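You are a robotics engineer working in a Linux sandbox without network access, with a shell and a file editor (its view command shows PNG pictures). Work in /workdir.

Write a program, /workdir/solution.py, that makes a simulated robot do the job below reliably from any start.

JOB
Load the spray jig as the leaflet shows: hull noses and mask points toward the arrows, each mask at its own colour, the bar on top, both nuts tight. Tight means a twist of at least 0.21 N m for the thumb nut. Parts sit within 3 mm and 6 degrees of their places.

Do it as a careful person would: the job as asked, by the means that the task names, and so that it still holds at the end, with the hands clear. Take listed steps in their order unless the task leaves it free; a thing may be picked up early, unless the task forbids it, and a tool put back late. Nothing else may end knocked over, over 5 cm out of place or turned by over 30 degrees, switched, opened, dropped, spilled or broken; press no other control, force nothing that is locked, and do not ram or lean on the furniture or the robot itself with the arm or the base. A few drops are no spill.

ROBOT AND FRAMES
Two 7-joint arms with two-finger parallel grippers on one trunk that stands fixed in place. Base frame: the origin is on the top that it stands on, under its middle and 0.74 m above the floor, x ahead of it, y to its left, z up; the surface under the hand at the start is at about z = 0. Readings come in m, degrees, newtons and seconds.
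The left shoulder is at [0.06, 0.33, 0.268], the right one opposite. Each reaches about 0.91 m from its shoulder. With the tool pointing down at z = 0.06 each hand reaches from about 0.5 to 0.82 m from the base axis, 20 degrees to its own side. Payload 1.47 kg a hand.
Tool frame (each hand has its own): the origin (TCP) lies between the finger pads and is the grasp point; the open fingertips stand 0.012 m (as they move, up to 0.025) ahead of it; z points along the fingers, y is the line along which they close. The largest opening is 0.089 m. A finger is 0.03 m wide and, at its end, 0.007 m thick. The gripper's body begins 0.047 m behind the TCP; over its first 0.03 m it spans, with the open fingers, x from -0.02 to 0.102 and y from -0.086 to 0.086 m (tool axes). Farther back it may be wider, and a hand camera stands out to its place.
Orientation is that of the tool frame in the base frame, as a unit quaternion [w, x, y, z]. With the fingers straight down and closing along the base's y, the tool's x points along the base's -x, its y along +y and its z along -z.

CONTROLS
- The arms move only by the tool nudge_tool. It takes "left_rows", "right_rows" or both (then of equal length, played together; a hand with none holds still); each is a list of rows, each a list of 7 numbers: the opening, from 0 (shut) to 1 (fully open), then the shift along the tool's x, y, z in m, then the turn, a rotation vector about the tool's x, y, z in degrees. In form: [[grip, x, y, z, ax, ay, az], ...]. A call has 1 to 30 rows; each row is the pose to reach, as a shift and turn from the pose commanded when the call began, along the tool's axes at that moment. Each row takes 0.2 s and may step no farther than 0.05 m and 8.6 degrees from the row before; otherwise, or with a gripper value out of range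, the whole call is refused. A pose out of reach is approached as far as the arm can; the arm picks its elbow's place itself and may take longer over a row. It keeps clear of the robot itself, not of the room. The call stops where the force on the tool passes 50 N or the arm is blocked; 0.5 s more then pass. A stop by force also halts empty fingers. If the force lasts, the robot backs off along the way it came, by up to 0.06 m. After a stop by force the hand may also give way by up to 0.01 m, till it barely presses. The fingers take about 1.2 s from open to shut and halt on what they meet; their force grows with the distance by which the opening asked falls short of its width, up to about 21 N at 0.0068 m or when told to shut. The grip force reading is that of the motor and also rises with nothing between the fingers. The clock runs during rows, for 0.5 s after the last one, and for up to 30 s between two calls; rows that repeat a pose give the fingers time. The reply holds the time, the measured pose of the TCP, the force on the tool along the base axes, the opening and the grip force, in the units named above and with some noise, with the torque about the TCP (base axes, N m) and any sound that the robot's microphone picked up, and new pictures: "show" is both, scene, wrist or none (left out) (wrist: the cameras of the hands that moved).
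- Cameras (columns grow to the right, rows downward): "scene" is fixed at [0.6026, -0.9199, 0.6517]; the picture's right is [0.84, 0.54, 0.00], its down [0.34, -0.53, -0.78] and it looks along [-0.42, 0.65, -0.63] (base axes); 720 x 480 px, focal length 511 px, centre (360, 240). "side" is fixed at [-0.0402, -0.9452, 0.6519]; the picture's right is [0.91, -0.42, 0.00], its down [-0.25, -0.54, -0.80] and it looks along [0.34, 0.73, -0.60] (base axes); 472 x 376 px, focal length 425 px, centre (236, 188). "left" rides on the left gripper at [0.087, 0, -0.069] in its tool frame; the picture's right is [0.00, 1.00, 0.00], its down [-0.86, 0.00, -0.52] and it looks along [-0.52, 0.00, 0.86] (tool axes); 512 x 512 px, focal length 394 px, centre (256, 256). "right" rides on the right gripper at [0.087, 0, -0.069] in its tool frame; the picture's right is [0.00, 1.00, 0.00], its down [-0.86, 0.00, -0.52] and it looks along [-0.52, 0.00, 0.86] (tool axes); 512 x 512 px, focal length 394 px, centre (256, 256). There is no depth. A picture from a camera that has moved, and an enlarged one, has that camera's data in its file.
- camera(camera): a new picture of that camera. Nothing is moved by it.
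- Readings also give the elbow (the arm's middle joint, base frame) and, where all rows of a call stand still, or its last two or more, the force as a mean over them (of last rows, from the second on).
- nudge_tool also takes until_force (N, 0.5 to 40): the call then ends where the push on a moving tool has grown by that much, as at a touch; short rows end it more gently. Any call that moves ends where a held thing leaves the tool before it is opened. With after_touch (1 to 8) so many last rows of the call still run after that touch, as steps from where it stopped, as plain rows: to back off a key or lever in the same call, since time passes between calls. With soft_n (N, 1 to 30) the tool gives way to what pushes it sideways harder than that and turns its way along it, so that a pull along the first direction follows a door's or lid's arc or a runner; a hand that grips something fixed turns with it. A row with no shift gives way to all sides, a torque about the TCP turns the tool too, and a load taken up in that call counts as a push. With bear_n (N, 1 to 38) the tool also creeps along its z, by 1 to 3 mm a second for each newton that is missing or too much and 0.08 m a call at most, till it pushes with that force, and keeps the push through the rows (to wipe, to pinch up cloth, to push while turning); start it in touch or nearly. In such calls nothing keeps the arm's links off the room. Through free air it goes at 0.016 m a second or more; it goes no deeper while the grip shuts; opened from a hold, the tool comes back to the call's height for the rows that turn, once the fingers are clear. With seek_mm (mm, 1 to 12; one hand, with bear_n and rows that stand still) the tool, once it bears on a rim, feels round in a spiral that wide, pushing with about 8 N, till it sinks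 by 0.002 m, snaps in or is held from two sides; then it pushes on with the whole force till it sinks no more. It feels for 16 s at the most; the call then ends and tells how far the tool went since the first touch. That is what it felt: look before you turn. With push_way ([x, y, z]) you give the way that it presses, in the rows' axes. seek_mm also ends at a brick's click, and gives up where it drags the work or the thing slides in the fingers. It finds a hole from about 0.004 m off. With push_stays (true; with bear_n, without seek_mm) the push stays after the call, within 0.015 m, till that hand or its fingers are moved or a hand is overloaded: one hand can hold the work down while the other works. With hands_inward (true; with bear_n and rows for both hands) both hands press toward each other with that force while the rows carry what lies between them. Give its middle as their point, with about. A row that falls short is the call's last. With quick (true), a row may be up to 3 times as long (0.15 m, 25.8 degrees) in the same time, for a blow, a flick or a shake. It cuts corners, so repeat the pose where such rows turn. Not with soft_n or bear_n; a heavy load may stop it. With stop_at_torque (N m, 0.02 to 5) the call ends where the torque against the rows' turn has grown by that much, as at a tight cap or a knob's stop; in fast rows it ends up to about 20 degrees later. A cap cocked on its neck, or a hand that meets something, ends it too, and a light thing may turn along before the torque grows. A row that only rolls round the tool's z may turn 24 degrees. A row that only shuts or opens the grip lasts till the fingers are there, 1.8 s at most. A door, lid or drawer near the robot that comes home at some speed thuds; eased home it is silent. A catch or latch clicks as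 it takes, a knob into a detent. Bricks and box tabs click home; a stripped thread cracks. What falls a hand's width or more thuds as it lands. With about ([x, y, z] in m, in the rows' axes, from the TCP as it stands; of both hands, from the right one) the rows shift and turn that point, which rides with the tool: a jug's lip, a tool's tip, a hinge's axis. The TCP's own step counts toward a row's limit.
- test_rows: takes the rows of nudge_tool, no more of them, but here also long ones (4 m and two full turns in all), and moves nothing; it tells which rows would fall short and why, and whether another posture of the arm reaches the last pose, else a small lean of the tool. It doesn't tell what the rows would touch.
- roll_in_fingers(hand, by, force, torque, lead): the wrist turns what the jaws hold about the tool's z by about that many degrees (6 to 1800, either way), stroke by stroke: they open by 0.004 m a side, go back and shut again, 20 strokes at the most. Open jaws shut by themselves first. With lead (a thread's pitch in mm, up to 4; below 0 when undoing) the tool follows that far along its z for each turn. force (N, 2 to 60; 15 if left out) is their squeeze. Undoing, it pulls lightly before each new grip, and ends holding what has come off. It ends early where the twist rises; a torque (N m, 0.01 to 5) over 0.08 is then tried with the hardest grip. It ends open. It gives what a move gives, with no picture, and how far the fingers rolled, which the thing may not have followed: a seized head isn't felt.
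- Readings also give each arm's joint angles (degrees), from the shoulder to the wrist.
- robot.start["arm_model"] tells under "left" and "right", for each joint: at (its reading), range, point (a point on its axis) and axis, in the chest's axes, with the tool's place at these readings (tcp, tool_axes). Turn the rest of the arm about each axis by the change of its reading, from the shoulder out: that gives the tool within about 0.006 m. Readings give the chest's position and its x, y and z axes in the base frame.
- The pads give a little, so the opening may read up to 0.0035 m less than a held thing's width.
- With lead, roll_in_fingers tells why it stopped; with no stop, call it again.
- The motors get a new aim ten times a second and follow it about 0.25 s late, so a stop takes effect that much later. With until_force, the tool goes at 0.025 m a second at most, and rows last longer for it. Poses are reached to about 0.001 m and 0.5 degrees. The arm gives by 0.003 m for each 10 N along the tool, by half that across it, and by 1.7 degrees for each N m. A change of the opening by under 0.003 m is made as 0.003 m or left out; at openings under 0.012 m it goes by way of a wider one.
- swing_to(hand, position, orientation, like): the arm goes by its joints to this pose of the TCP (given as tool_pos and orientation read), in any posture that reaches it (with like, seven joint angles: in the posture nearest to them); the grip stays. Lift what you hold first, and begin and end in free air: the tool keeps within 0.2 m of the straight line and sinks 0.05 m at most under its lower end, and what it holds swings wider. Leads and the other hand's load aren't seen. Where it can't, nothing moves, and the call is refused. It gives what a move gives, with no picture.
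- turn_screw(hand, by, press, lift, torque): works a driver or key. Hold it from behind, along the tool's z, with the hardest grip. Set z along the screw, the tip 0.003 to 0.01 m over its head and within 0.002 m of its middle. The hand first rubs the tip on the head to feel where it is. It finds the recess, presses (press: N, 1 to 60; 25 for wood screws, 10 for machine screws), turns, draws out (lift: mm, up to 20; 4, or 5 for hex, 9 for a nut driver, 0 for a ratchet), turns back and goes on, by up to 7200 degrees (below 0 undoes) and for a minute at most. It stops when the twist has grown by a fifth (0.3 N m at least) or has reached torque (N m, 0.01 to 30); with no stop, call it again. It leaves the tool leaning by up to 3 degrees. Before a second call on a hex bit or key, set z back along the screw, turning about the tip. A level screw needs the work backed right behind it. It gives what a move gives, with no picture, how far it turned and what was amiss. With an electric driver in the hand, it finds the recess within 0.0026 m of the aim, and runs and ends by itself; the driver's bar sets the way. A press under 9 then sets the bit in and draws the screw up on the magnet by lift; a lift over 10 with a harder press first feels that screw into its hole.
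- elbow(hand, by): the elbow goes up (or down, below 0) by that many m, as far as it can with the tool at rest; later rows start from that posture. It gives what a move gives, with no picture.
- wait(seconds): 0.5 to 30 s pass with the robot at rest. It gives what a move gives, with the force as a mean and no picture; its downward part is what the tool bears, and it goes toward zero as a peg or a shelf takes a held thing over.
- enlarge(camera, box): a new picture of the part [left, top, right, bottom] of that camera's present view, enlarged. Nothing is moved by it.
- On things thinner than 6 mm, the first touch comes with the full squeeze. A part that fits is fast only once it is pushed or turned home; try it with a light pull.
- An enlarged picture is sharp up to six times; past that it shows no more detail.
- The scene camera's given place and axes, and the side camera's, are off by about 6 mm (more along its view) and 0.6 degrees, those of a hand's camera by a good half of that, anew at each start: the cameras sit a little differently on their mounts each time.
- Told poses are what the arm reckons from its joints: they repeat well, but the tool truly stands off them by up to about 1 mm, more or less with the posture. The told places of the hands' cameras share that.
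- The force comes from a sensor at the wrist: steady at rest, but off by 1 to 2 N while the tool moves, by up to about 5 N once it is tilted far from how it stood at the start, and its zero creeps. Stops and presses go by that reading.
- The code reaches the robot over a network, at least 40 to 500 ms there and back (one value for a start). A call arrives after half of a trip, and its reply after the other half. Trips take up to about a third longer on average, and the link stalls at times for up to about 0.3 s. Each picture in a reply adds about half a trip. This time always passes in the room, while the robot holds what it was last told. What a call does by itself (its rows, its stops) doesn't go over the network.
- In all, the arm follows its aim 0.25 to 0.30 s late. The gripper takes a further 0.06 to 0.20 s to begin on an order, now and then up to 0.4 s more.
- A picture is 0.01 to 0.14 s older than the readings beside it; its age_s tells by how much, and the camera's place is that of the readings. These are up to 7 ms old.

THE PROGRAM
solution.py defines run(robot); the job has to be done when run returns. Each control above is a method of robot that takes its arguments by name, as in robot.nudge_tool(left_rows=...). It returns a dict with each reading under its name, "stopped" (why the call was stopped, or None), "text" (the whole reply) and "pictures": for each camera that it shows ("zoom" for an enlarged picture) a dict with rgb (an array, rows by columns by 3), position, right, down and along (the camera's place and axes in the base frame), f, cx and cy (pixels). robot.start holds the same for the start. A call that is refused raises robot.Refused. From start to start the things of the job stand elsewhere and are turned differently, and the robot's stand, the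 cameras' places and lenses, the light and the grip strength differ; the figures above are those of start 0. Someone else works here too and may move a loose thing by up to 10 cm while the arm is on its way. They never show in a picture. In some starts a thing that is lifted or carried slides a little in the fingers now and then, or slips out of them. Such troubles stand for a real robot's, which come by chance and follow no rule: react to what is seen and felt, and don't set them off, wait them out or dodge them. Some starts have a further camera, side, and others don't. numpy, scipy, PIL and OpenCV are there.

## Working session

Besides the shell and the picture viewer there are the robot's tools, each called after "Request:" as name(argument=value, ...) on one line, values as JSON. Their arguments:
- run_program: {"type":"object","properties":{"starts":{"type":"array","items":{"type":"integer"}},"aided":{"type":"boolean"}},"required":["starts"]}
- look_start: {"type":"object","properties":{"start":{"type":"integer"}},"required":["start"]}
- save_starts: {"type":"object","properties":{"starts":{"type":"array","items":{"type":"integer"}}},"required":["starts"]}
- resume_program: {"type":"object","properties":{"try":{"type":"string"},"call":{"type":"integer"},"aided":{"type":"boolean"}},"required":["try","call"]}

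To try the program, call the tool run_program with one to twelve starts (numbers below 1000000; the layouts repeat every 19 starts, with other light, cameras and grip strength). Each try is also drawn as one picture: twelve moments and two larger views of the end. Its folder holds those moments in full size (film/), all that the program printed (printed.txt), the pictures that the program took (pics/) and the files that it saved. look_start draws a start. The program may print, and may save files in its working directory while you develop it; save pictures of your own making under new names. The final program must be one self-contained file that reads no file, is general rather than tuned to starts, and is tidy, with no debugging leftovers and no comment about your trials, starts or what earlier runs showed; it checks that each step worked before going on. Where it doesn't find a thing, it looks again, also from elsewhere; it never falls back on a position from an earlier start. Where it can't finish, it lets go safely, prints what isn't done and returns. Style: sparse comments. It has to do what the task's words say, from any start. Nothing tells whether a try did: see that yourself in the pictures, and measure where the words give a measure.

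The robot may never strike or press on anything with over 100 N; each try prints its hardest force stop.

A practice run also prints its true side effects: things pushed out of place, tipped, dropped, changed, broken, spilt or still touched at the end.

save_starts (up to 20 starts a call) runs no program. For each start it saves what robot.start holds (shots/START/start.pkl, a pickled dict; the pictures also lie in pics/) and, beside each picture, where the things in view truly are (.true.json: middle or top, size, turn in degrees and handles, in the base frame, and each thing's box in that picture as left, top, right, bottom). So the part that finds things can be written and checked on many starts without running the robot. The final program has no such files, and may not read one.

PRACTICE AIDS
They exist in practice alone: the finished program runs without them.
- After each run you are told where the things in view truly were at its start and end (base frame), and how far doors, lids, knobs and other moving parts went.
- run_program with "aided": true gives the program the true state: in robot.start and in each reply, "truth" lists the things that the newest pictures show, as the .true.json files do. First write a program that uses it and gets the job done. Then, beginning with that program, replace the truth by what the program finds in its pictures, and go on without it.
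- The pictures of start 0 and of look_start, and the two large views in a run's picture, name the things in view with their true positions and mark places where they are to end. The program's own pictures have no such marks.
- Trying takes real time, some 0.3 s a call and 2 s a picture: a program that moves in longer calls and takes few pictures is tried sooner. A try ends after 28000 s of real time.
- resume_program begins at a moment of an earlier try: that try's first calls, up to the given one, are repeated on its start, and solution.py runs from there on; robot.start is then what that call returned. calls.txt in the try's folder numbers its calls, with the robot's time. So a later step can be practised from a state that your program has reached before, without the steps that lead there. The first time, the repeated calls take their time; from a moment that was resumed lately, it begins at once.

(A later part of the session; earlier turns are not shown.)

```bash
cd /workdir; ls runs/003_start0 runs/003_start0/*/; cat runs/003_start0/calls.txt | cut -c1-250; head -30 runs/003_start0/printed.txt | cut -c1-400
```

```text
runs/003_start0:
calls.txt
film
film.png
hull0.pkl
hull0.png
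hull0z.pkl
hull0z.png
hull1.pkl
hull1.png
hull1z.pkl
hull1z.png
jig0.pkl
jig0.png
jig1.pkl
jig1.png
jig2.pkl
jig2.png
jig2a.pkl
jig2a.png
jig2b.pkl
jig2b.png
jig3.pkl
jig3.png
leaf1.pkl
leaf1.png
leaf2.pkl
leaf2.png
leaf3.pkl
leaf3.png
mask0.pkl
mask0.png
mask0z.pkl
mask0z.png
nut0.pkl
nut0.png
nut0z.pkl
nut0z.png
pics
printed.txt
scene.pkl
scene.png
solution.py

runs/003_start0/film/:
00_0s.png
01_5s.png
02_5s.png
03_11s.png
04_11s.png
05_19s.png
06_19s.png
07_24s.png
08_24s.png
09_25s.png
10_25s.png
11_25s.png

runs/003_start0/pics/:
000_left.json
000_left.png
000_right.json
000_right.png
000_scene.json
000_scene.png
000_side.json
000_side.png
001_zoom.json
001_zoom.png
002_zoom.json
002_zoom.png
003_zoom.json
003_zoom.png
005_left.json
005_left.png
007_left.json
007_left.png
010_left.json
010_left.png
011_zoom.json
011_zoom.png
012_zoom.json
012_zoom.png
014_left.json
014_left.png
019_left.json
019_left.png
020_zoom.json
020_zoom.png
023_left.json
023_left.png
024_zoom.json
024_zoom.png
026_right.json
026_right.png
027_zoom.json
027_zoom.png
030_right.json
030_right.png
031_zoom.json
031_zoom.png
032_scene.json
032_scene.png
1 0.2 s enlarge
2 0.6 s enlarge
3 1.1 s enlarge
4 2.6 s nudge_tool
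5 2.9 s camera
6 4.8 s nudge_tool
7 5.1 s camera
8 6.5 s nudge_tool
9 6.7 s camera
10 7.1 s enlarge
11 7.6 s enlarge
12 9.4 s nudge_tool
13 9.7 s camera
14 11.3 s nudge_tool
15 14.2 s nudge_tool
16 15.6 s nudge_tool
17 15.8 s camera
18 16.2 s enlarge
19 18.9 s nudge_tool
20 19.2 s camera
21 19.6 s enlarge
22 21.8 s nudge_tool
23 22.0 s camera
24 22.4 s enlarge
25 24.0 s nudge_tool
26 24.3 s camera
27 24.7 s enlarge
28 25.1 s camera
{'name': 'spray jig', 'centre': [0.312, -0.12, 0.041], 'size': [0.33, 0.158, 0.083], 'yaw': -90.0, 'tilt': 0, 'foot_top_z': [0.0, 0.083]}
{'name': 'plain sand casting', 'centre': [0.11, 0.092, 0.011], 'size': [0.05, 0.104, 0.022], 'yaw': 95.0, 'tilt': 0, 'foot_top_z': [0.0, 0.022]}
{'name': 'green spray mask', 'centre': [0.187, -0.541, 0.015], 'size': [0.057, 0.116, 0.029], 'yaw': -60.0, 'tilt': 0, 'foot_top_z': [0.0, 0.029]}
{'name': 'plain sand casting', 'centre': [0.364, 0.204, 0.011], 'size': [0.05, 0.104, 0.022], 'yaw': -166.0, 'tilt': 0, 'foot_top_z': [0.0, 0.022]}
{'name': 'brown spray mask', 'centre': [0.252, -0.363, 0.015], 'size': [0.057, 0.116, 0.029], 'yaw': -63.0, 'tilt': 0, 'foot_top_z': [0.0, 0.029]}
{'name': 'plain sand casting', 'centre': [0.17, 0.232, 0.011], 'size': [0.05, 0.104, 0.022], 'yaw': -178.0, 'tilt': 0, 'foot_top_z': [0.0, 0.022]}
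{'name': 'white spray mask', 'centre': [0.409, -0.533, 0.015], 'size': [0.057, 0.116, 0.029], 'yaw': 1.0, 'tilt': 0, 'foot_top_z': [0.0, 0.029]}
{'name': 'clamp bar', 'centre': [0.448, -0.053, 0.006], 'size': [0.33, 0.024, 0.012], 'yaw': -83.0, 'tilt': 0, 'foot_top_z': [0.0, 0.012]}
{'name': 'thumb nut', 'centre': [0.542, 0.167, 0.008], 'size': [0.03, 0.03, 0.015], 'yaw': -79.0, 'tilt': 0, 'foot_top_z': [0.0, 0.015]}
{'name': 'thumb nut', 'centre': [0.389, -0.419, 0.008], 'size': [0.03, 0.03, 0.015], 'yaw': 30.0, 'tilt': 0, 'foot_top_z': [0.0, 0.015]}
{'name': 'spray jig leaflet', 'centre': [0.607, -0.121, 0.133], 'size': [0.42, 0.193, 0.265], 'yaw': -86.0, 'tilt': 0, 'foot_top_z': [0.0, 0.265]}
{'name': 'white paint jar', 'centre': [0.656, -0.59, 0.036], 'size': [0.052, 0.052, 0.072], 'yaw': -74.0, 'tilt': 0, 'foot_top_z': [0.0, 0.072]}
{'name': 'green paint jar', 'centre': [0.656, -0.44, 0.036], 'size': [0.052, 0.052, 0.072], 'yaw': -102.0, 'tilt': 0, 'foot_top_z': [0.0, 0.072]}
{'name': 'brown paint jar', 'centre': [0.668, -0.515, 0.036], 'size': [0.052, 0.052, 0.072], 'yaw': -88.0, 'tilt': 0, 'foot_top_z': [0.0, 0.072]}
2.33 times; it has an f, cx and cy of its own dict_keys(['stopped', 'text', '2.33 times; it has an f, cx and cy of its own', 'truth', 'pictures']) {'position': array([ 0.2977, -0.0752,  0.4207]), 'right': array([4.e-04, 1.e+00, 8.e-04]), 'down': array([ 8.567e-01, -7.000e-04,  5.157e-01]), 'along': array([ 5.157e-01,  4.000e-04, -8.567e-01]), 'f': 917.6, 'cx': 595.8, 'cy': 171.1, 'age_s': 0.023} (
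go left [ 0.31 -0.12  0.25] err [ 0.3 -0.1 -0.3] 0.16 None F [0.1, -0.4, -0.2] w 0.0888 0.1 [53.2, 8.0, 8.3, 103.7, -1.3, 68.4, -118.1] t 2.6
t: 2.6
left_tool_pos: [0.3103, -0.1201, 0.2497]
left_orientation: [0.001, 0.0, 1.0, 0.001]
left_contact_force: [0.1, -0.4, -0.2]
left_moment: [0.06, 0.01, -0.01]
left_width: 0.0888
left_grasp_force: 0.1
left_joint angles: [53.2, 8.0, 8.3, 103.7, -1.3, 68.4, -118.1]
left_elbow: [0.1088, 0.2518, 0.5508]
right_tool_pos: [0.3623, -0.5168, 0.3153]
right_orientation: [0.0, 0.0, 1.0, 0.0]
right_contact_force: [0.0, -0.1, 0.0]
right_moment: [0.01, -0.01, 0.0]
right_width: 0.0888
```

View /workdir/runs/003_start0/film.png

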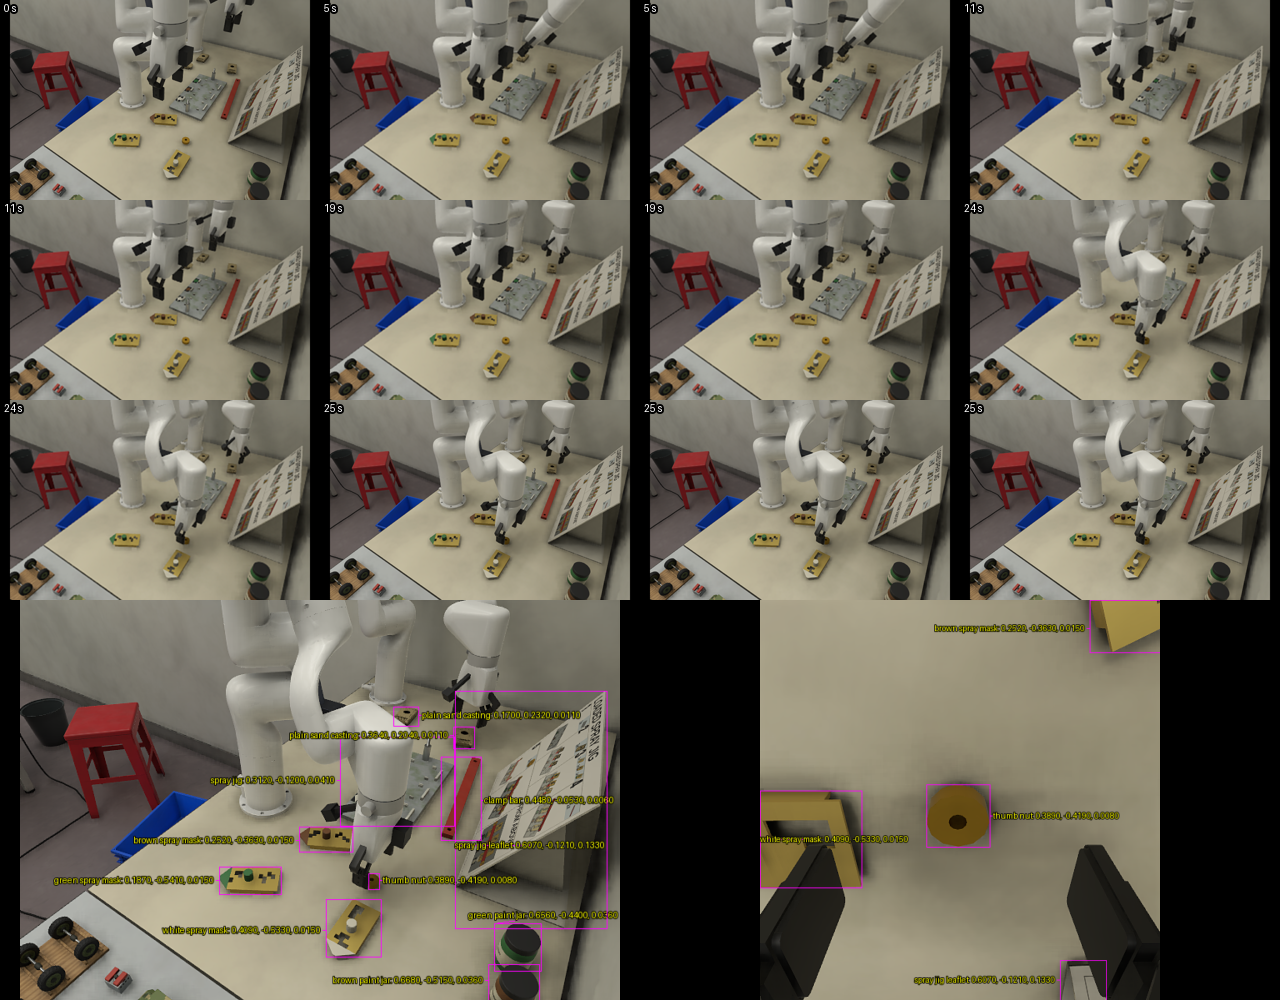

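```bash
cd /workdir; cat > mont.py <<'E'
import cv2,numpy as np,sys
def mont(files,out,cols=3,size=512):
    ims=[]
    for f in files:
        i=cv2.imread(f) if isinstance(f,str) else f
        s=size/max(i.shape[:2]); i=cv2.resize(i,None,fx=s,fy=s,interpolation=cv2.INTER_CUBIC if s>1 else cv2.INTER_AREA)
        c=np.zeros((size,size,3),np.uint8); c[:i.shape[0],:i.shape[1]]=i[:size,:size]; ims.append(c)
    while len(ims)%cols: ims.append(np.zeros_like(ims[0]))
    cv2.imwrite(out,np.vstack([np.hstack(ims[i:i+cols]) for i in range(0,len(ims),cols)]))
if __name__=='__main__':
    mont(sys.argv[4:],sys.argv[1],int(sys.argv[2]),int(sys.argv[3]))
E
R=runs/003_start0; python3 mont.py v/a.png 3 600 $R/leaf{1,2,3}.png $R/jig{0,1,2}.png; python3 mont.py v/b.png 3 600 $R/jig{2a,2b,3}.png $R/hull{0z,1z}.png $R/mask0z.png
```

```text
(no output)
```

View /workdir/v/a.png

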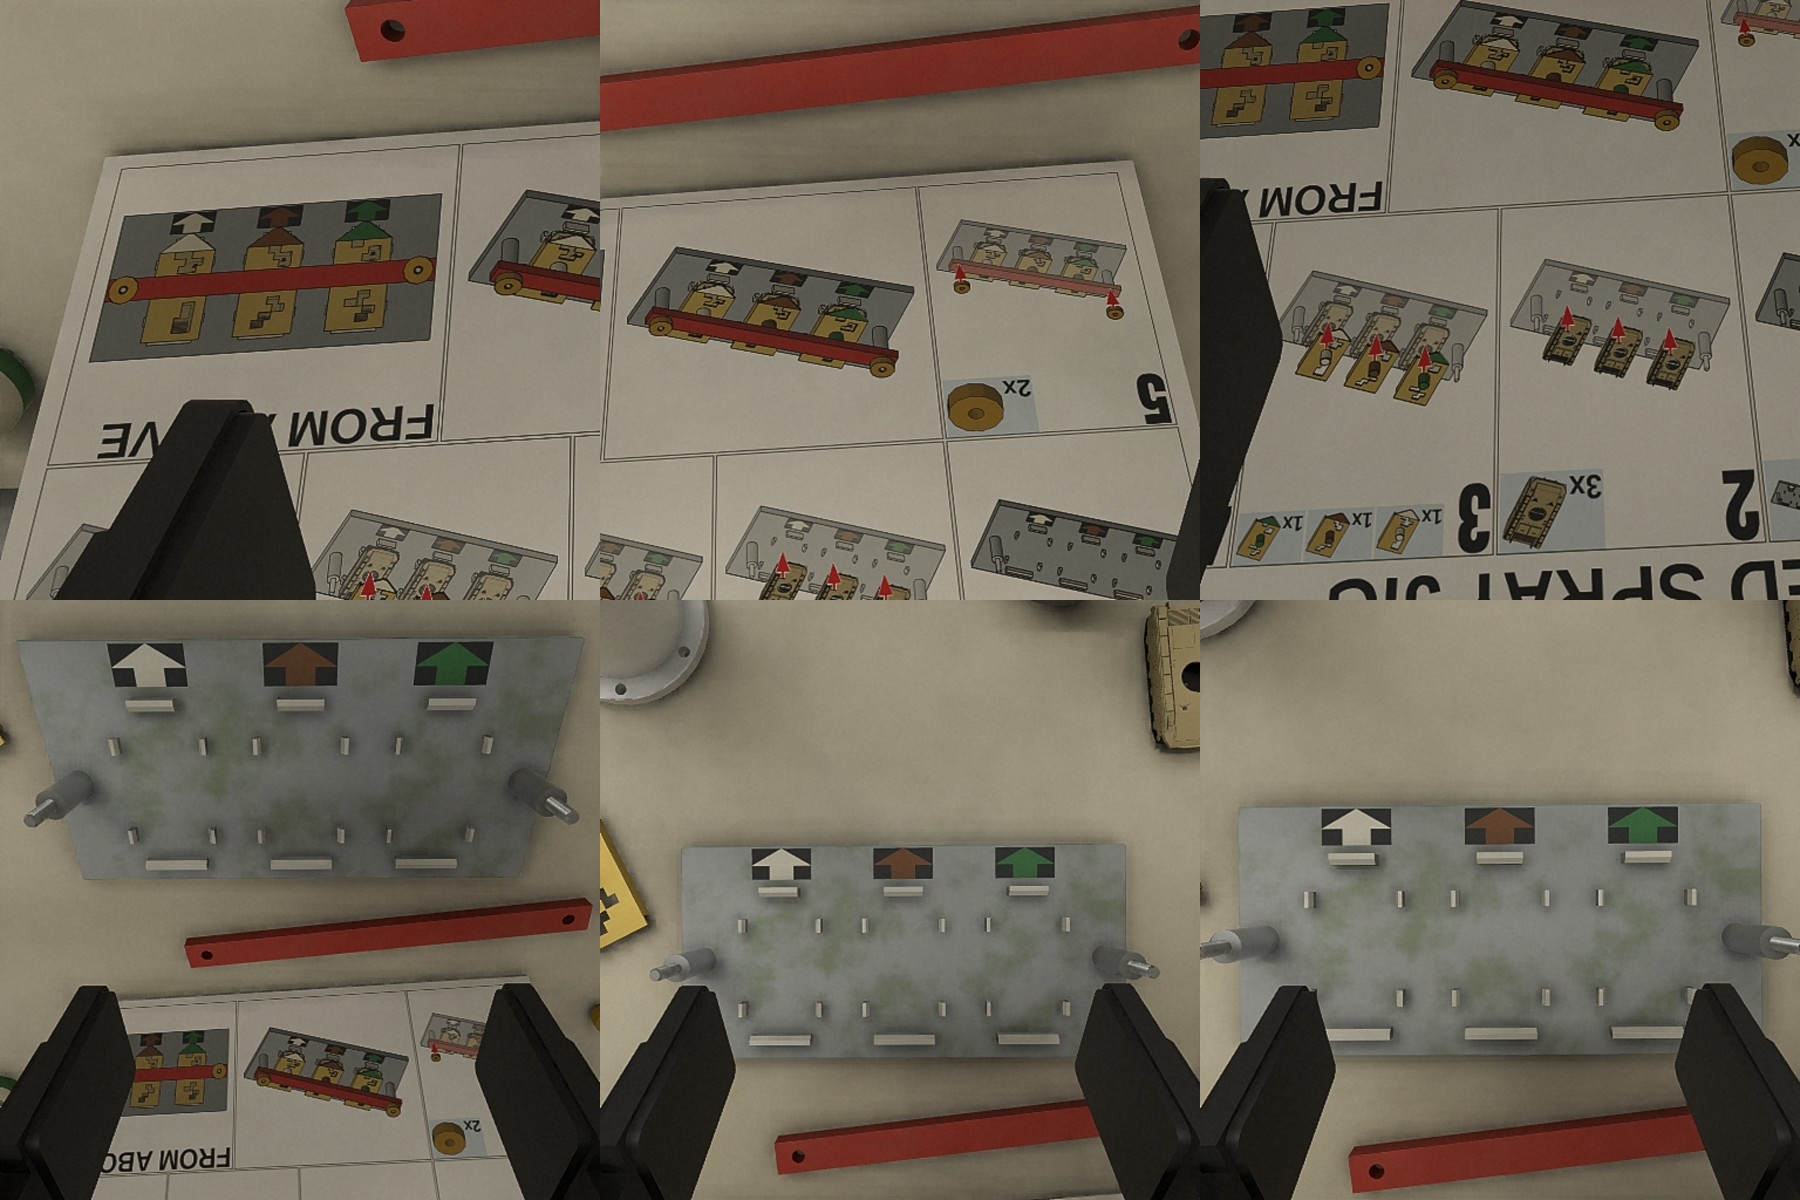

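View /workdir/v/b.png

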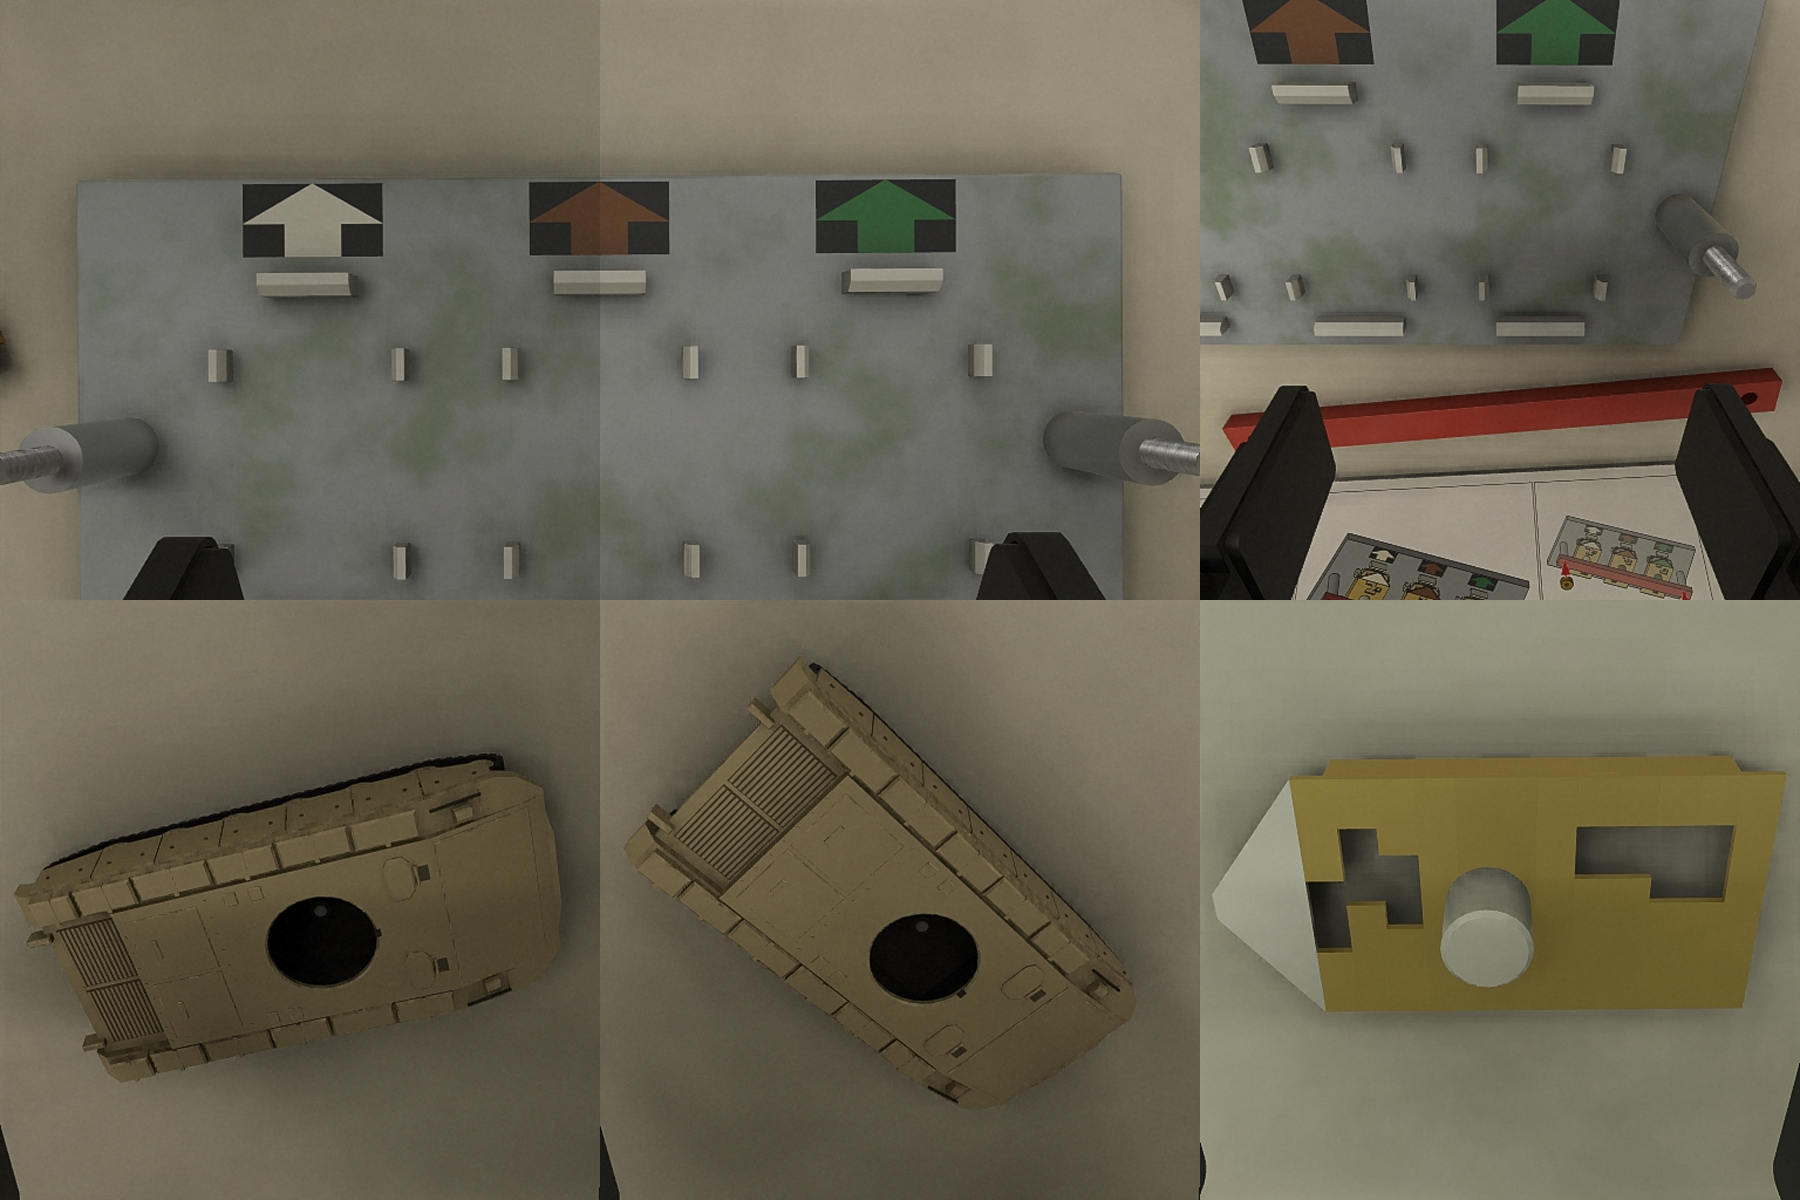

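```bash
cd /workdir; cat > kin.py <<'E'
import numpy as np, pickle
from scipy.spatial.transform import Rotation as Rot
def rod(a,t):
    K=np.array([[0,-a[2],a[1]],[a[2],0,-a[0]],[-a[1],a[0],0]])
    return np.eye(3)+np.sin(t)*K+(1-np.cos(t))*K@K
class Arm:
    def __init__(s,start,h):
        m=start['arm_model'][h]
        s.q0=np.radians(m['at']); s.lim=np.radians(m['range'])
        s.pt=np.array(m['point'])+start['chest position']; s.ax=np.array(m['axis']); s.ax/=np.linalg.norm(s.ax,axis=1)[:,None]
        s.tcp=np.array(m['tcp'])+start['chest position']; s.R0=np.array(m['tool_axes']).T
    def fk(s,q):
        R=np.eye(3);t=np.zeros(3);P=[];A=[]
        for i in range(7):
            P.append(R@s.pt[i]+t);A.append(R@s.ax[i])
            r=rod(s.ax[i],q[i]-s.q0[i]); t=t+R@(s.pt[i]-r@s.pt[i]); R=R@r
        return R@s.tcp+t,R@s.R0,np.array(P),np.array(A)
    def ik(s,p,R,q,it=60):
        q=np.array(q,float)
        for _ in range(it):
            t,Rt,P,A=s.fk(q)
            e=np.r_[p-t,0.3*Rot.from_matrix(R@Rt.T).as_rotvec()]
            if np.linalg.norm(e)<1e-4: return q
            J=np.vstack([np.cross(A,t-P).T,0.3*A.T])
            d=J.T@np.linalg.solve(J@J.T+1e-4*np.eye(6),e); d*=min(1,0.4/np.abs(d).max())
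            q=np.clip(q+d,s.lim[:,0],s.lim[:,1])
        return None
if __name__=='__main__':
    np.set_printoptions(precision=4,suppress=True,linewidth=150)
    d=pickle.load(open('shots/14/start.pkl','rb'))
    for h in('left','right'):
        a=Arm(d,h); t,R,P,A=a.fk(np.zeros(7)); print(h,t,R,P,A,sep='\n')
    a=Arm(d,'left'); rng=np.random.default_rng(0)
    for r in (0.14,0.16,0.2,0.25):
        print('r',r)
        sols=[]
        for k in range(150):
            q=a.ik(np.array([0.06+r,0.33,0.03]),np.diag([-1.,1,-1]),rng.uniform(a.lim[:,0],a.lim[:,1]))
            if q is not None: sols.append(q)
        sols.sort(key=lambda q:q[3])
        for q in sols[::max(1,len(sols)//10)]: print(np.degrees(q).round(0),'elbow',a.fk(q)[2][3],'wrist',a.fk(q)[2][5])
E
python3 kin.py
```

```text
left
[-0.0411  0.33    1.1502]
[[-1.      0.0001 -0.0002]
 [-0.0001 -1.      0.    ]
 [-0.0002  0.      1.    ]]
[[ 0.0599  0.33    0.2679]
 [ 0.0599  0.33    0.2679]
 [ 0.0599  0.33    0.5609]
 [ 0.1124  0.3299  0.5609]
 [ 0.0349  0.33    0.9034]
 [ 0.0349  0.33    0.9034]
 [-0.0411  0.33    1.0004]]
[[ 0.      0.     -1.    ]
 [-0.      1.      0.    ]
 [ 0.0001 -0.     -1.    ]
 [ 0.      1.     -0.0001]
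 [ 0.0001 -0.0001 -1.    ]
 [-0.      1.     -0.    ]
 [ 0.0002 -0.     -1.    ]]
right
[-0.0411 -0.3302  1.1503]
[[-1.     -0.      0.0001]
 [ 0.     -1.     -0.    ]
 [ 0.0001 -0.      1.    ]]
[[ 0.0599 -0.33    0.2679]
 [ 0.0599 -0.33    0.2679]
 [ 0.0599 -0.33    0.5609]
 [ 0.1124 -0.33    0.5609]
 [ 0.035  -0.33    0.9035]
 [ 0.035  -0.33    0.9035]
 [-0.041  -0.3301  1.0005]]
[[ 0.      0.      1.    ]
 [ 0.      1.      0.    ]
 [-0.0001  0.      1.    ]
 [-0.      1.      0.    ]
 [ 0.0001 -0.      1.    ]
 [-0.      1.      0.    ]
 [ 0.0001 -0.      1.    ]]
r 0.14
[ 20.  -8. -17. 165. 174. -22.   8.] elbow [0.0757 0.3404 0.565 ] wrist [0.2752 0.3189 0.2768]
[ -21.   -8.   18.  165. -174.  -22.   -9.] elbow [0.0757 0.3189 0.565 ] wrist [0.2751 0.3417 0.2768]
[ 158.    8. -161.  165. -173.  -22.   -9.] elbow [0.0757 0.3182 0.5649] wrist [0.275  0.3425 0.2768]
[-156.    8.  159.  165.  173.  -22.   11.] elbow [0.0757 0.3433 0.5649] wrist [0.2747 0.316  0.2768]
[ -33.   -8.   28.  165. -170.  -22.  -15.] elbow [0.0758 0.3112 0.5646] wrist [0.2734 0.3496 0.2768]
[ 133.   10. -141.  166. -163.  -23.  -24.] elbow [0.0763 0.299  0.5635] wrist [0.2694 0.361  0.2768]
[ 126.   12. -136.  166. -159.  -23.  -30.] elbow [0.0768 0.2908 0.5625] wrist [0.2659 0.3678 0.2768]
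[ -64.  -15.   51.  167. -152.  -25.  -40.] elbow [0.0782 0.2749 0.5599] wrist [0.2581 0.3789 0.2768]
[ -78.  -23.   59.  170. -137.  -29.  -61.] elbow [0.0853 0.2331 0.5482] wrist [0.2369 0.3964 0.2768]
[-91.  36. 114. 174. 122. -39.  79.] elbow [0.1038 0.4858 0.5177] wrist [0.2139 0.2553 0.2768]
[ 90. -39. -67. 174. 119. -42.  82.] elbow [0.1092 0.4992 0.5078] wrist [0.21   0.2546 0.2768]
[  82.   62. -103.  177. -105.  -63.  -95.] elbow [0.1464 0.0866 0.4159] wrist [0.1933 0.4056 0.2768]
[102. -95. -88. 178.  92. -95. 101.] elbow [0.1723 0.6048 0.2457] wrist [0.1861 0.2552 0.2768]
[102. -95. -88. 178.  92. -95. 101.] elbow [0.1724 0.6046 0.2444] wrist [0.1861 0.2552 0.2768]
[102. -95. -88. 178.  92. -95. 101.] elbow [0.1724 0.6046 0.2444] wrist [0.1861 0.2552 0.2768]
[102. -95. -88. 178.  92. -95. 101.] elbow [0.1724 0.6046 0.2444] wrist [0.1861 0.2552 0.2768]
[-78.  95.  92. 178.  92. -95. 101.] elbow [0.1724 0.6046 0.2444] wrist [0.1861 0.2552 0.2768]
[-78.  95.  92. 178.  92. -95. 101.] elbow [0.1724 0.6046 0.2444] wrist [0.1861 0.2552 0.2768]
r 0.16
[ -37.   -5.   34.  161. -173.  -23.   -9.] elbow [0.0935 0.3184 0.5635] wrist [0.295  0.3424 0.2768]
[ 48.  -5. -44. 162. 170. -23.  13.] elbow [0.0935 0.3467 0.5632] wrist [0.2938 0.3122 0.2769]
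[ 66.  -9. -58. 162. 161. -23.  26.] elbow [0.0941 0.363  0.5618] wrist [0.2885 0.2971 0.2768]
[-102.   14.  115.  164.  150.  -25.   42.] elbow [0.0959 0.3876 0.5578] wrist [0.2768 0.2795 0.2768]
[ -86.  -22.   68.  167. -135.  -30.  -60.] elbow [0.1015 0.2347 0.5469] wrist [0.2581 0.3957 0.2768]
[-89.  30. 110. 169. 125. -35.  72.] elbow [0.1106 0.461  0.5304] wrist [0.2437 0.2577 0.2768]
[ 96. -46. -75. 172. 112. -49.  86.] elbow [0.1329 0.5238 0.4817] wrist [0.2259 0.2542 0.2768]
[103. -89. -87. 174.  93. -90.  97.] elbow [0.1762 0.604  0.2737] wrist [0.2106 0.2545 0.2768]
[-77.  95.  92. 174.  91. -95.  97.] elbow [0.1771 0.6027 0.2449] wrist [0.2103 0.2546 0.2768]
[-103.  -95.   88.  174.  -91.  -95.  -97.] elbow [0.1769 0.0572 0.2449] wrist [0.2103 0.4053 0.2768]
r 0.2
[-41.   3.  43. 153. 174. -24.   7.] elbow [0.1259 0.3396 0.558 ] wrist [0.3353 0.3202 0.2768]
[-105.  -11.   96.  155. -154.  -26.  -33.] elbow [0.127  0.2836 0.5542] wrist [0.3235 0.3717 0.2768]
[105. -83. -87. 166.  95. -84.  91.] elbow [0.1871 0.5967 0.3043] wrist [0.2587 0.254  0.2768]
[ 74.  95. -92. 166. -91. -95. -92.] elbow [0.1895 0.0629 0.2458] wrist [0.258  0.4059 0.2768]
[-106.  -95.   88.  166.  -91.  -95.  -92.] elbow [0.1895 0.0629 0.2458] wrist [0.258  0.4059 0.2768]
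[126.  90. -93. 176.  87.  90. 131.] elbow [-0.0712  0.0628  0.27  ] wrist [0.2105 0.2723 0.2768]
[  54. -113.  -93.  176.  -95.  113. -131.] elbow [-0.0566  0.5775  0.1504] wrist [0.2102 0.3874 0.2768]
[  53. -116.  -94.  176.  -96.  116. -131.] elbow [-0.0537  0.5715  0.1361] wrist [0.21   0.3871 0.2768]
[127. 118. -85. 176.  97. 118. 131.] elbow [-0.0517  0.093   0.1265] wrist [0.2097 0.273  0.2768]
[  52.  -72.  -81.  176.  -80.   72. -133.] elbow [-0.0708  0.578   0.3681] wrist [0.2086 0.3859 0.2768]
[  30.  -36.  -50.  180.  -50.   36. -150.] elbow [-0.0438  0.4366  0.5258] wrist [0.1941 0.3679 0.2768]
r 0.25
[-167.  -10.  165.  143. -174.  -27.   -7.] elbow [0.1622 0.32   0.5473] wrist [0.3854 0.3391 0.2768]
[-41.  14.  48. 144. 158. -28.  26.] elbow [0.1628 0.3685 0.5446] wrist [0.3785 0.2973 0.2768]
[  59.   22.  -72.  147. -139.  -32.  -47.] elbow [0.1657 0.2494 0.5343] wrist [0.3619 0.3856 0.2768]
[-70.  95.  92. 155.  90. -95.  85.] elbow [0.2087 0.587  0.2468] wrist [0.317  0.2543 0.2768]
[112.  88. -93. 165.  87.  89. 126.] elbow [-0.0004  0.0387  0.2783] wrist [0.2649 0.2688 0.2768]
[  68.  -79.  -87.  166.  -84.   80. -127.] elbow [-0.0009  0.6157  0.3256] wrist [0.2644 0.3907 0.2768]
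[ -69. -116.   90.  166.   97.  115.  127.] elbow [0.0133 0.0655 0.1395] wrist [0.2641 0.2694 0.2768]
[-111.  118.   90.  166.  -98.  117. -127.] elbow [0.015  0.5901 0.1303] wrist [0.2639 0.3904 0.2768]
[-123.   34.  107.  169.  -59.   38. -140.] elbow [0.0209 0.4835 0.52  ] wrist [0.2514 0.3784 0.2768]
[-41. -21.  53. 171.  39.  28. 154.] elbow [0.0296 0.2483 0.5526] wrist [0.2415 0.2969 0.2768]
[ 161.   16. -156.  173.   17.   23.  169.] elbow [0.032  0.2981 0.5626] wrist [0.2354 0.3153 0.2768]
```

```bash
cd /workdir; cat > geo.py <<'E'
import numpy as np,cv2,pickle,json
def cam(p): return np.array(p['position']),np.array([p['right'],p['down'],p['along']]),p['f'],p['cx'],p['cy']
def proj(p,X):
    c,R,f,cx,cy=cam(p); Y=(np.asarray(X)-c)@R.T; return Y[...,:2]/Y[...,2:]*f+[cx,cy]
def back(p,uv,z=0):
    c,R,f,cx,cy=cam(p); uv=np.asarray(uv,float); d=np.concatenate([(uv-[cx,cy])/f,np.ones(uv.shape[:-1]+(1,))],-1)@R
    return c+d*((z-c[2])/d[...,2:])
def ortho(p,x0,x1,y0,y1,res,z=0):
    xs=np.arange(x0,x1,res);ys=np.arange(y0,y1,res)
    X=np.stack(list(np.meshgrid(xs,ys,indexing='ij'))+[np.full((len(xs),len(ys)),z)],-1)
    uv=proj(p,X).astype(np.float32)
    return cv2.remap(p['rgb'][...,::-1].copy(),uv[...,0]-.5,uv[...,1]-.5,cv2.INTER_LINEAR)
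def start(s): return pickle.load(open(f'/workdir/shots/{s}/start.pkl','rb'))
E
python3 - <<'E'
from geo import *
from mont import mont
ims=[]
for s,c in ((0,'scene'),(0,'side'),(5,'scene'),(9,'scene'),(1,'side'),(2,'side'),(3,'side'),(11,'side'),(7,'left')):
    p=start(s)['pictures'][c]
    o=ortho(p,-0.3,1.0,-0.9,1.1,0.003)
    for x in np.arange(-0.2,1.01,0.1): cv2.line(o,(0,int((x+.3)/.003)),(8 if abs(x)>.01 else 30,int((x+.3)/.003)),(0,0,255),1)
    for y in np.arange(-0.8,1.11,0.1): cv2.line(o,(int((y+.9)/.003),0),(int((y+.9)/.003),433 if round(y*10)in(5,8,0) else 8),(0,0,255),1)
    cv2.putText(o,f'{s}{c}',(20,40),0,1,(0,255,255),2)
    ims.append(o)
cv2.imwrite('v/a.png',np.vstack([np.hstack(ims[i:i+3]) for i in (0,3,6)]))
p=start(9)['pictures']['scene']
print(back(p,[[548,5],[550,60],[551,95]],-0.74), back(p,[[655,160],[668,250],[690,440]],0))
E
```

```text
[[-0.86235662  0.63572239 -0.74      ]
 [-0.65586501  0.62776739 -0.74      ]
 [-0.52896062  0.62197601 -0.74      ]] [[-0.0329278   0.57234318  0.        ]
 [ 0.14931277  0.57749197  0.        ]
 [ 0.49779767  0.57756291  0.        ]]
```

View /workdir/v/a.png

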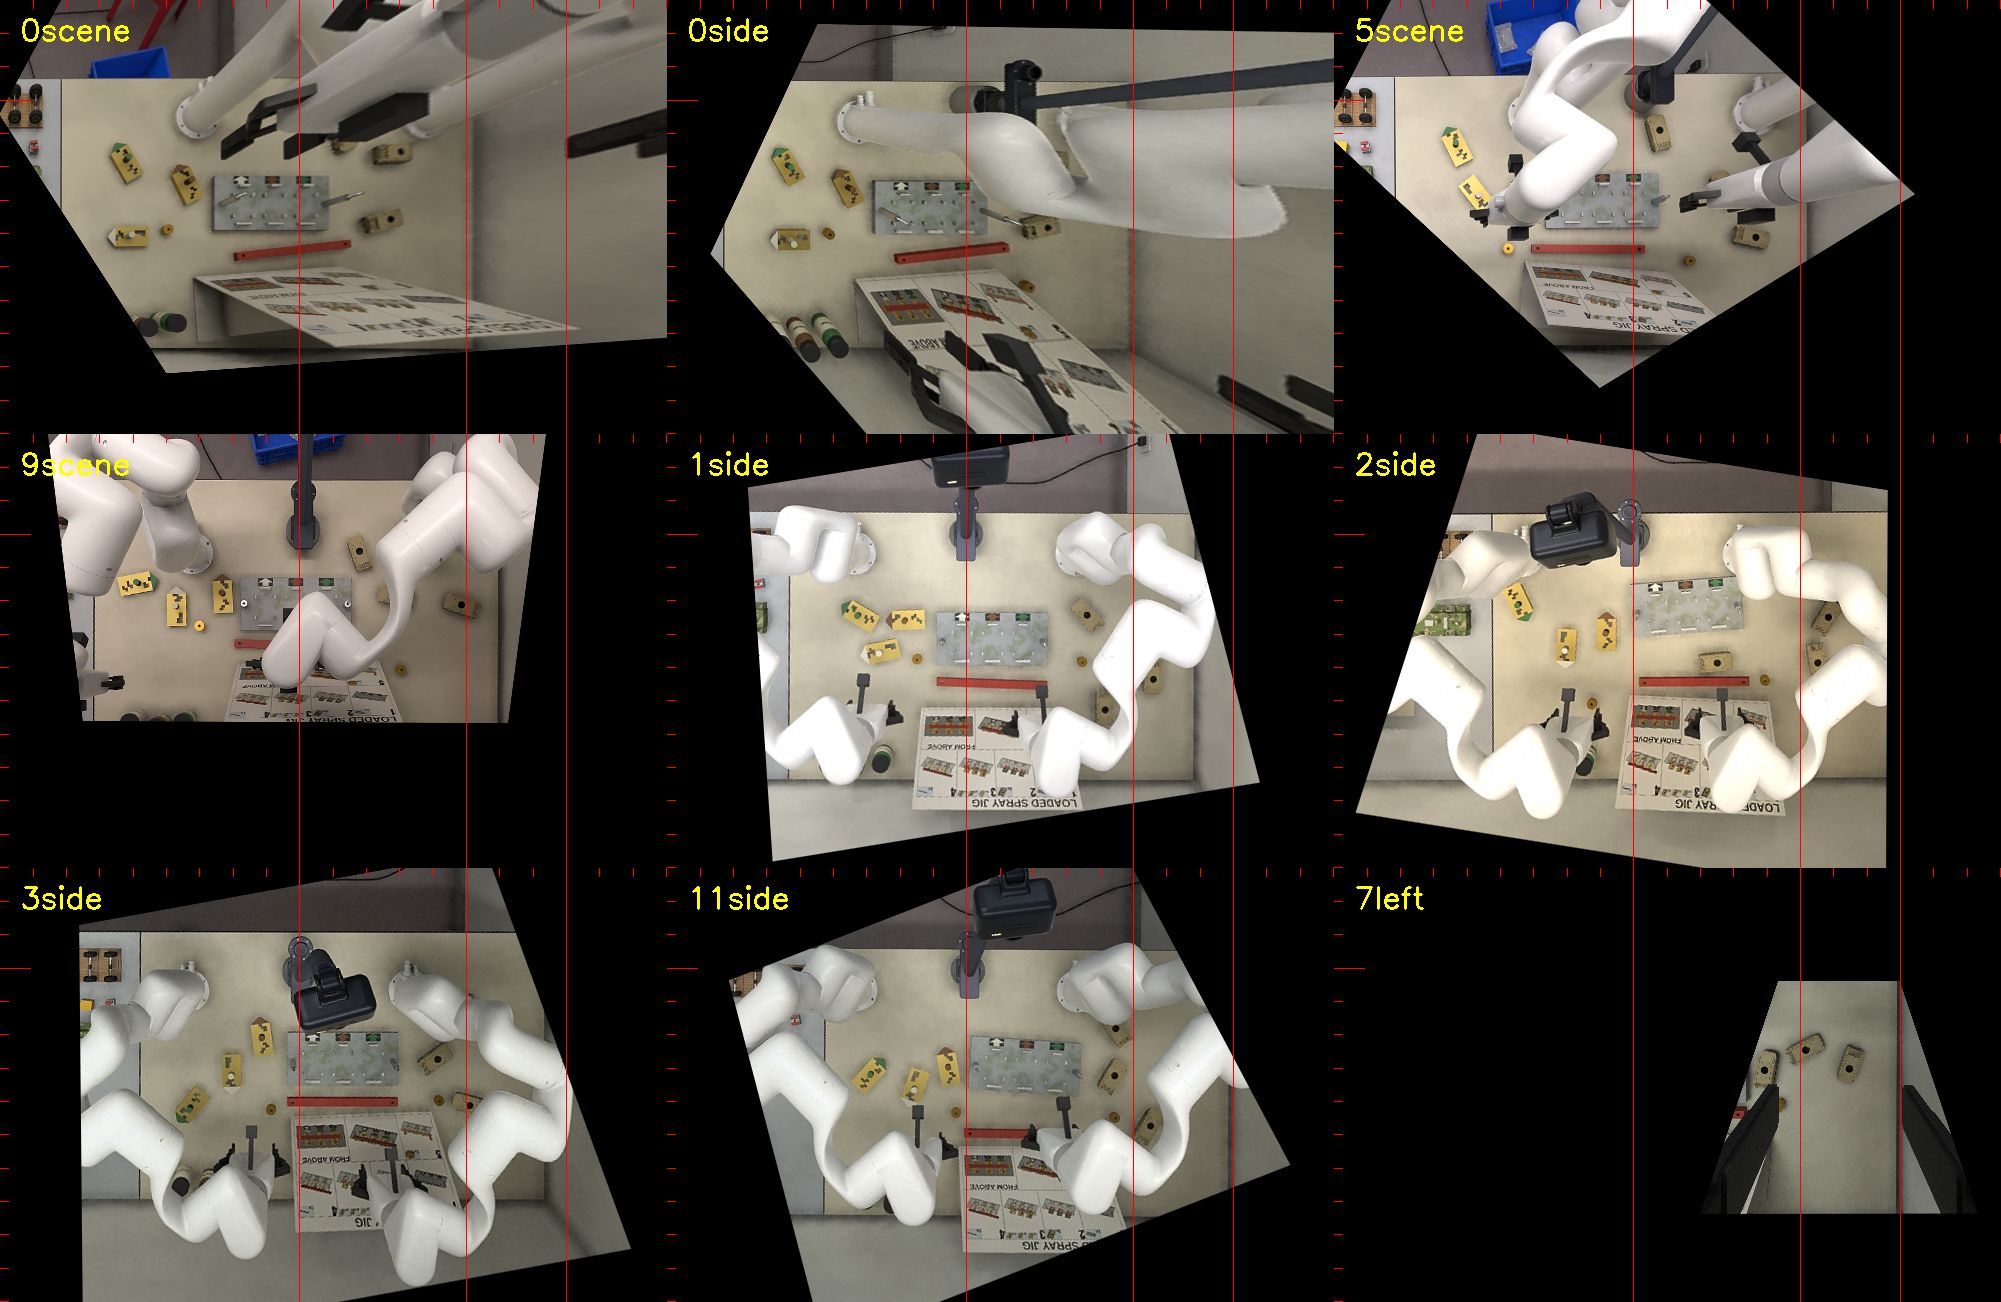

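```bash
cd /workdir; cat > caps.py <<'E'
from geo import *; from kin import *
import sys
# link index (number of joints that move it), a, b, radius ; zero-pose coordinates relative to base axis
CAPS=[(0,(0,0,0.04),(0,0,0.16),0.05),
(1,(0,0,0.16),(0,-0.005,0.268),0.052),
(2,(0,0.0,0.268),(0,0.075,0.268),0.052),
(2,(0,0.075,0.268),(0,0.06,0.36),0.045),
(2,(0,0.06,0.36),(0,0,0.44),0.048),
(3,(0,0,0.44),(0.0525,0,0.561),0.048),
(4,(0.0525,0.01,0.561),(0.0525,-0.06,0.561),0.048),
(4,(0.0525,-0.06,0.561),(-0.025,-0.05,0.66),0.04),
(4,(-0.025,-0.05,0.66),(-0.025,0,0.73),0.042),
(5,(-0.025,0,0.73),(-0.025,0.06,0.9035),0.04),
(6,(-0.025,0.06,0.9035),(-0.025,0,0.9035),0.042),
(6,(-0.025,0,0.9035),(-0.101,0,0.92),0.042),
(6,(-0.101,0,0.92),(-0.101,0,1.0),0.042),
]
def frames(a,q):
    R=np.eye(3);t=np.zeros(3);F=[(R,t)]
    t0,R0,P0,A0=a.fk(np.zeros(7))
    for i in range(7):
        r=rod(A0[i],q[i]); t=t+R@(P0[i]-r@P0[i]); R=R@r; F.append((R,t))
    return F,P0[0]*[1,1,0]
def draw(d,p,img,CAPS=CAPS,k=1):
    for h in('left','right'):
        a=Arm(d,h); F,b=frames(a,np.radians(d[h+'_joint angles']))
        for l,A,B,r in CAPS:
            m=np.zeros(img.shape[:2],np.uint8)
            for u in np.linspace(0,1,12):
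                X=F[l][0]@(b+np.array(A)*(1-u)+np.array(B)*u)+F[l][1]
                z=(X-p['position'])@p['along']
                if z<0.1: continue
                uv=proj(p,X)*k; cv2.circle(m,(int(uv[0]),int(uv[1])),int(k*r*p['f']/z),255,-1)
            cs,_=cv2.findContours(m,cv2.RETR_EXTERNAL,cv2.CHAIN_APPROX_NONE)
            cv2.drawContours(img,cs,-1,[(0,0,0),(255,0,0),(0,160,0),(0,0,255),(255,0,255),(0,160,255),(255,160,0),(0,0,0)][l],1)
if __name__=='__main__':
    ims=[]
    for s,c in ((4,'scene'),(16,'scene'),(17,'scene'),(9,'scene'),(1,'side'),(5,'side')):
        d=start(s);p=d['pictures'][c]; k=900/p['rgb'].shape[1]
        img=cv2.resize(p['rgb'][...,::-1].copy(),None,fx=k,fy=k,interpolation=cv2.INTER_CUBIC); draw(d,p,img,k=k)
        o=np.zeros((660,900,3),np.uint8); o[:img.shape[0]]=img[:660,:900]; ims.append(o)
    cv2.imwrite('v/a.png',np.vstack([np.hstack(ims[i:i+2]) for i in (0,2,4)]))
E
python3 caps.py
```

```text
(no output)
```

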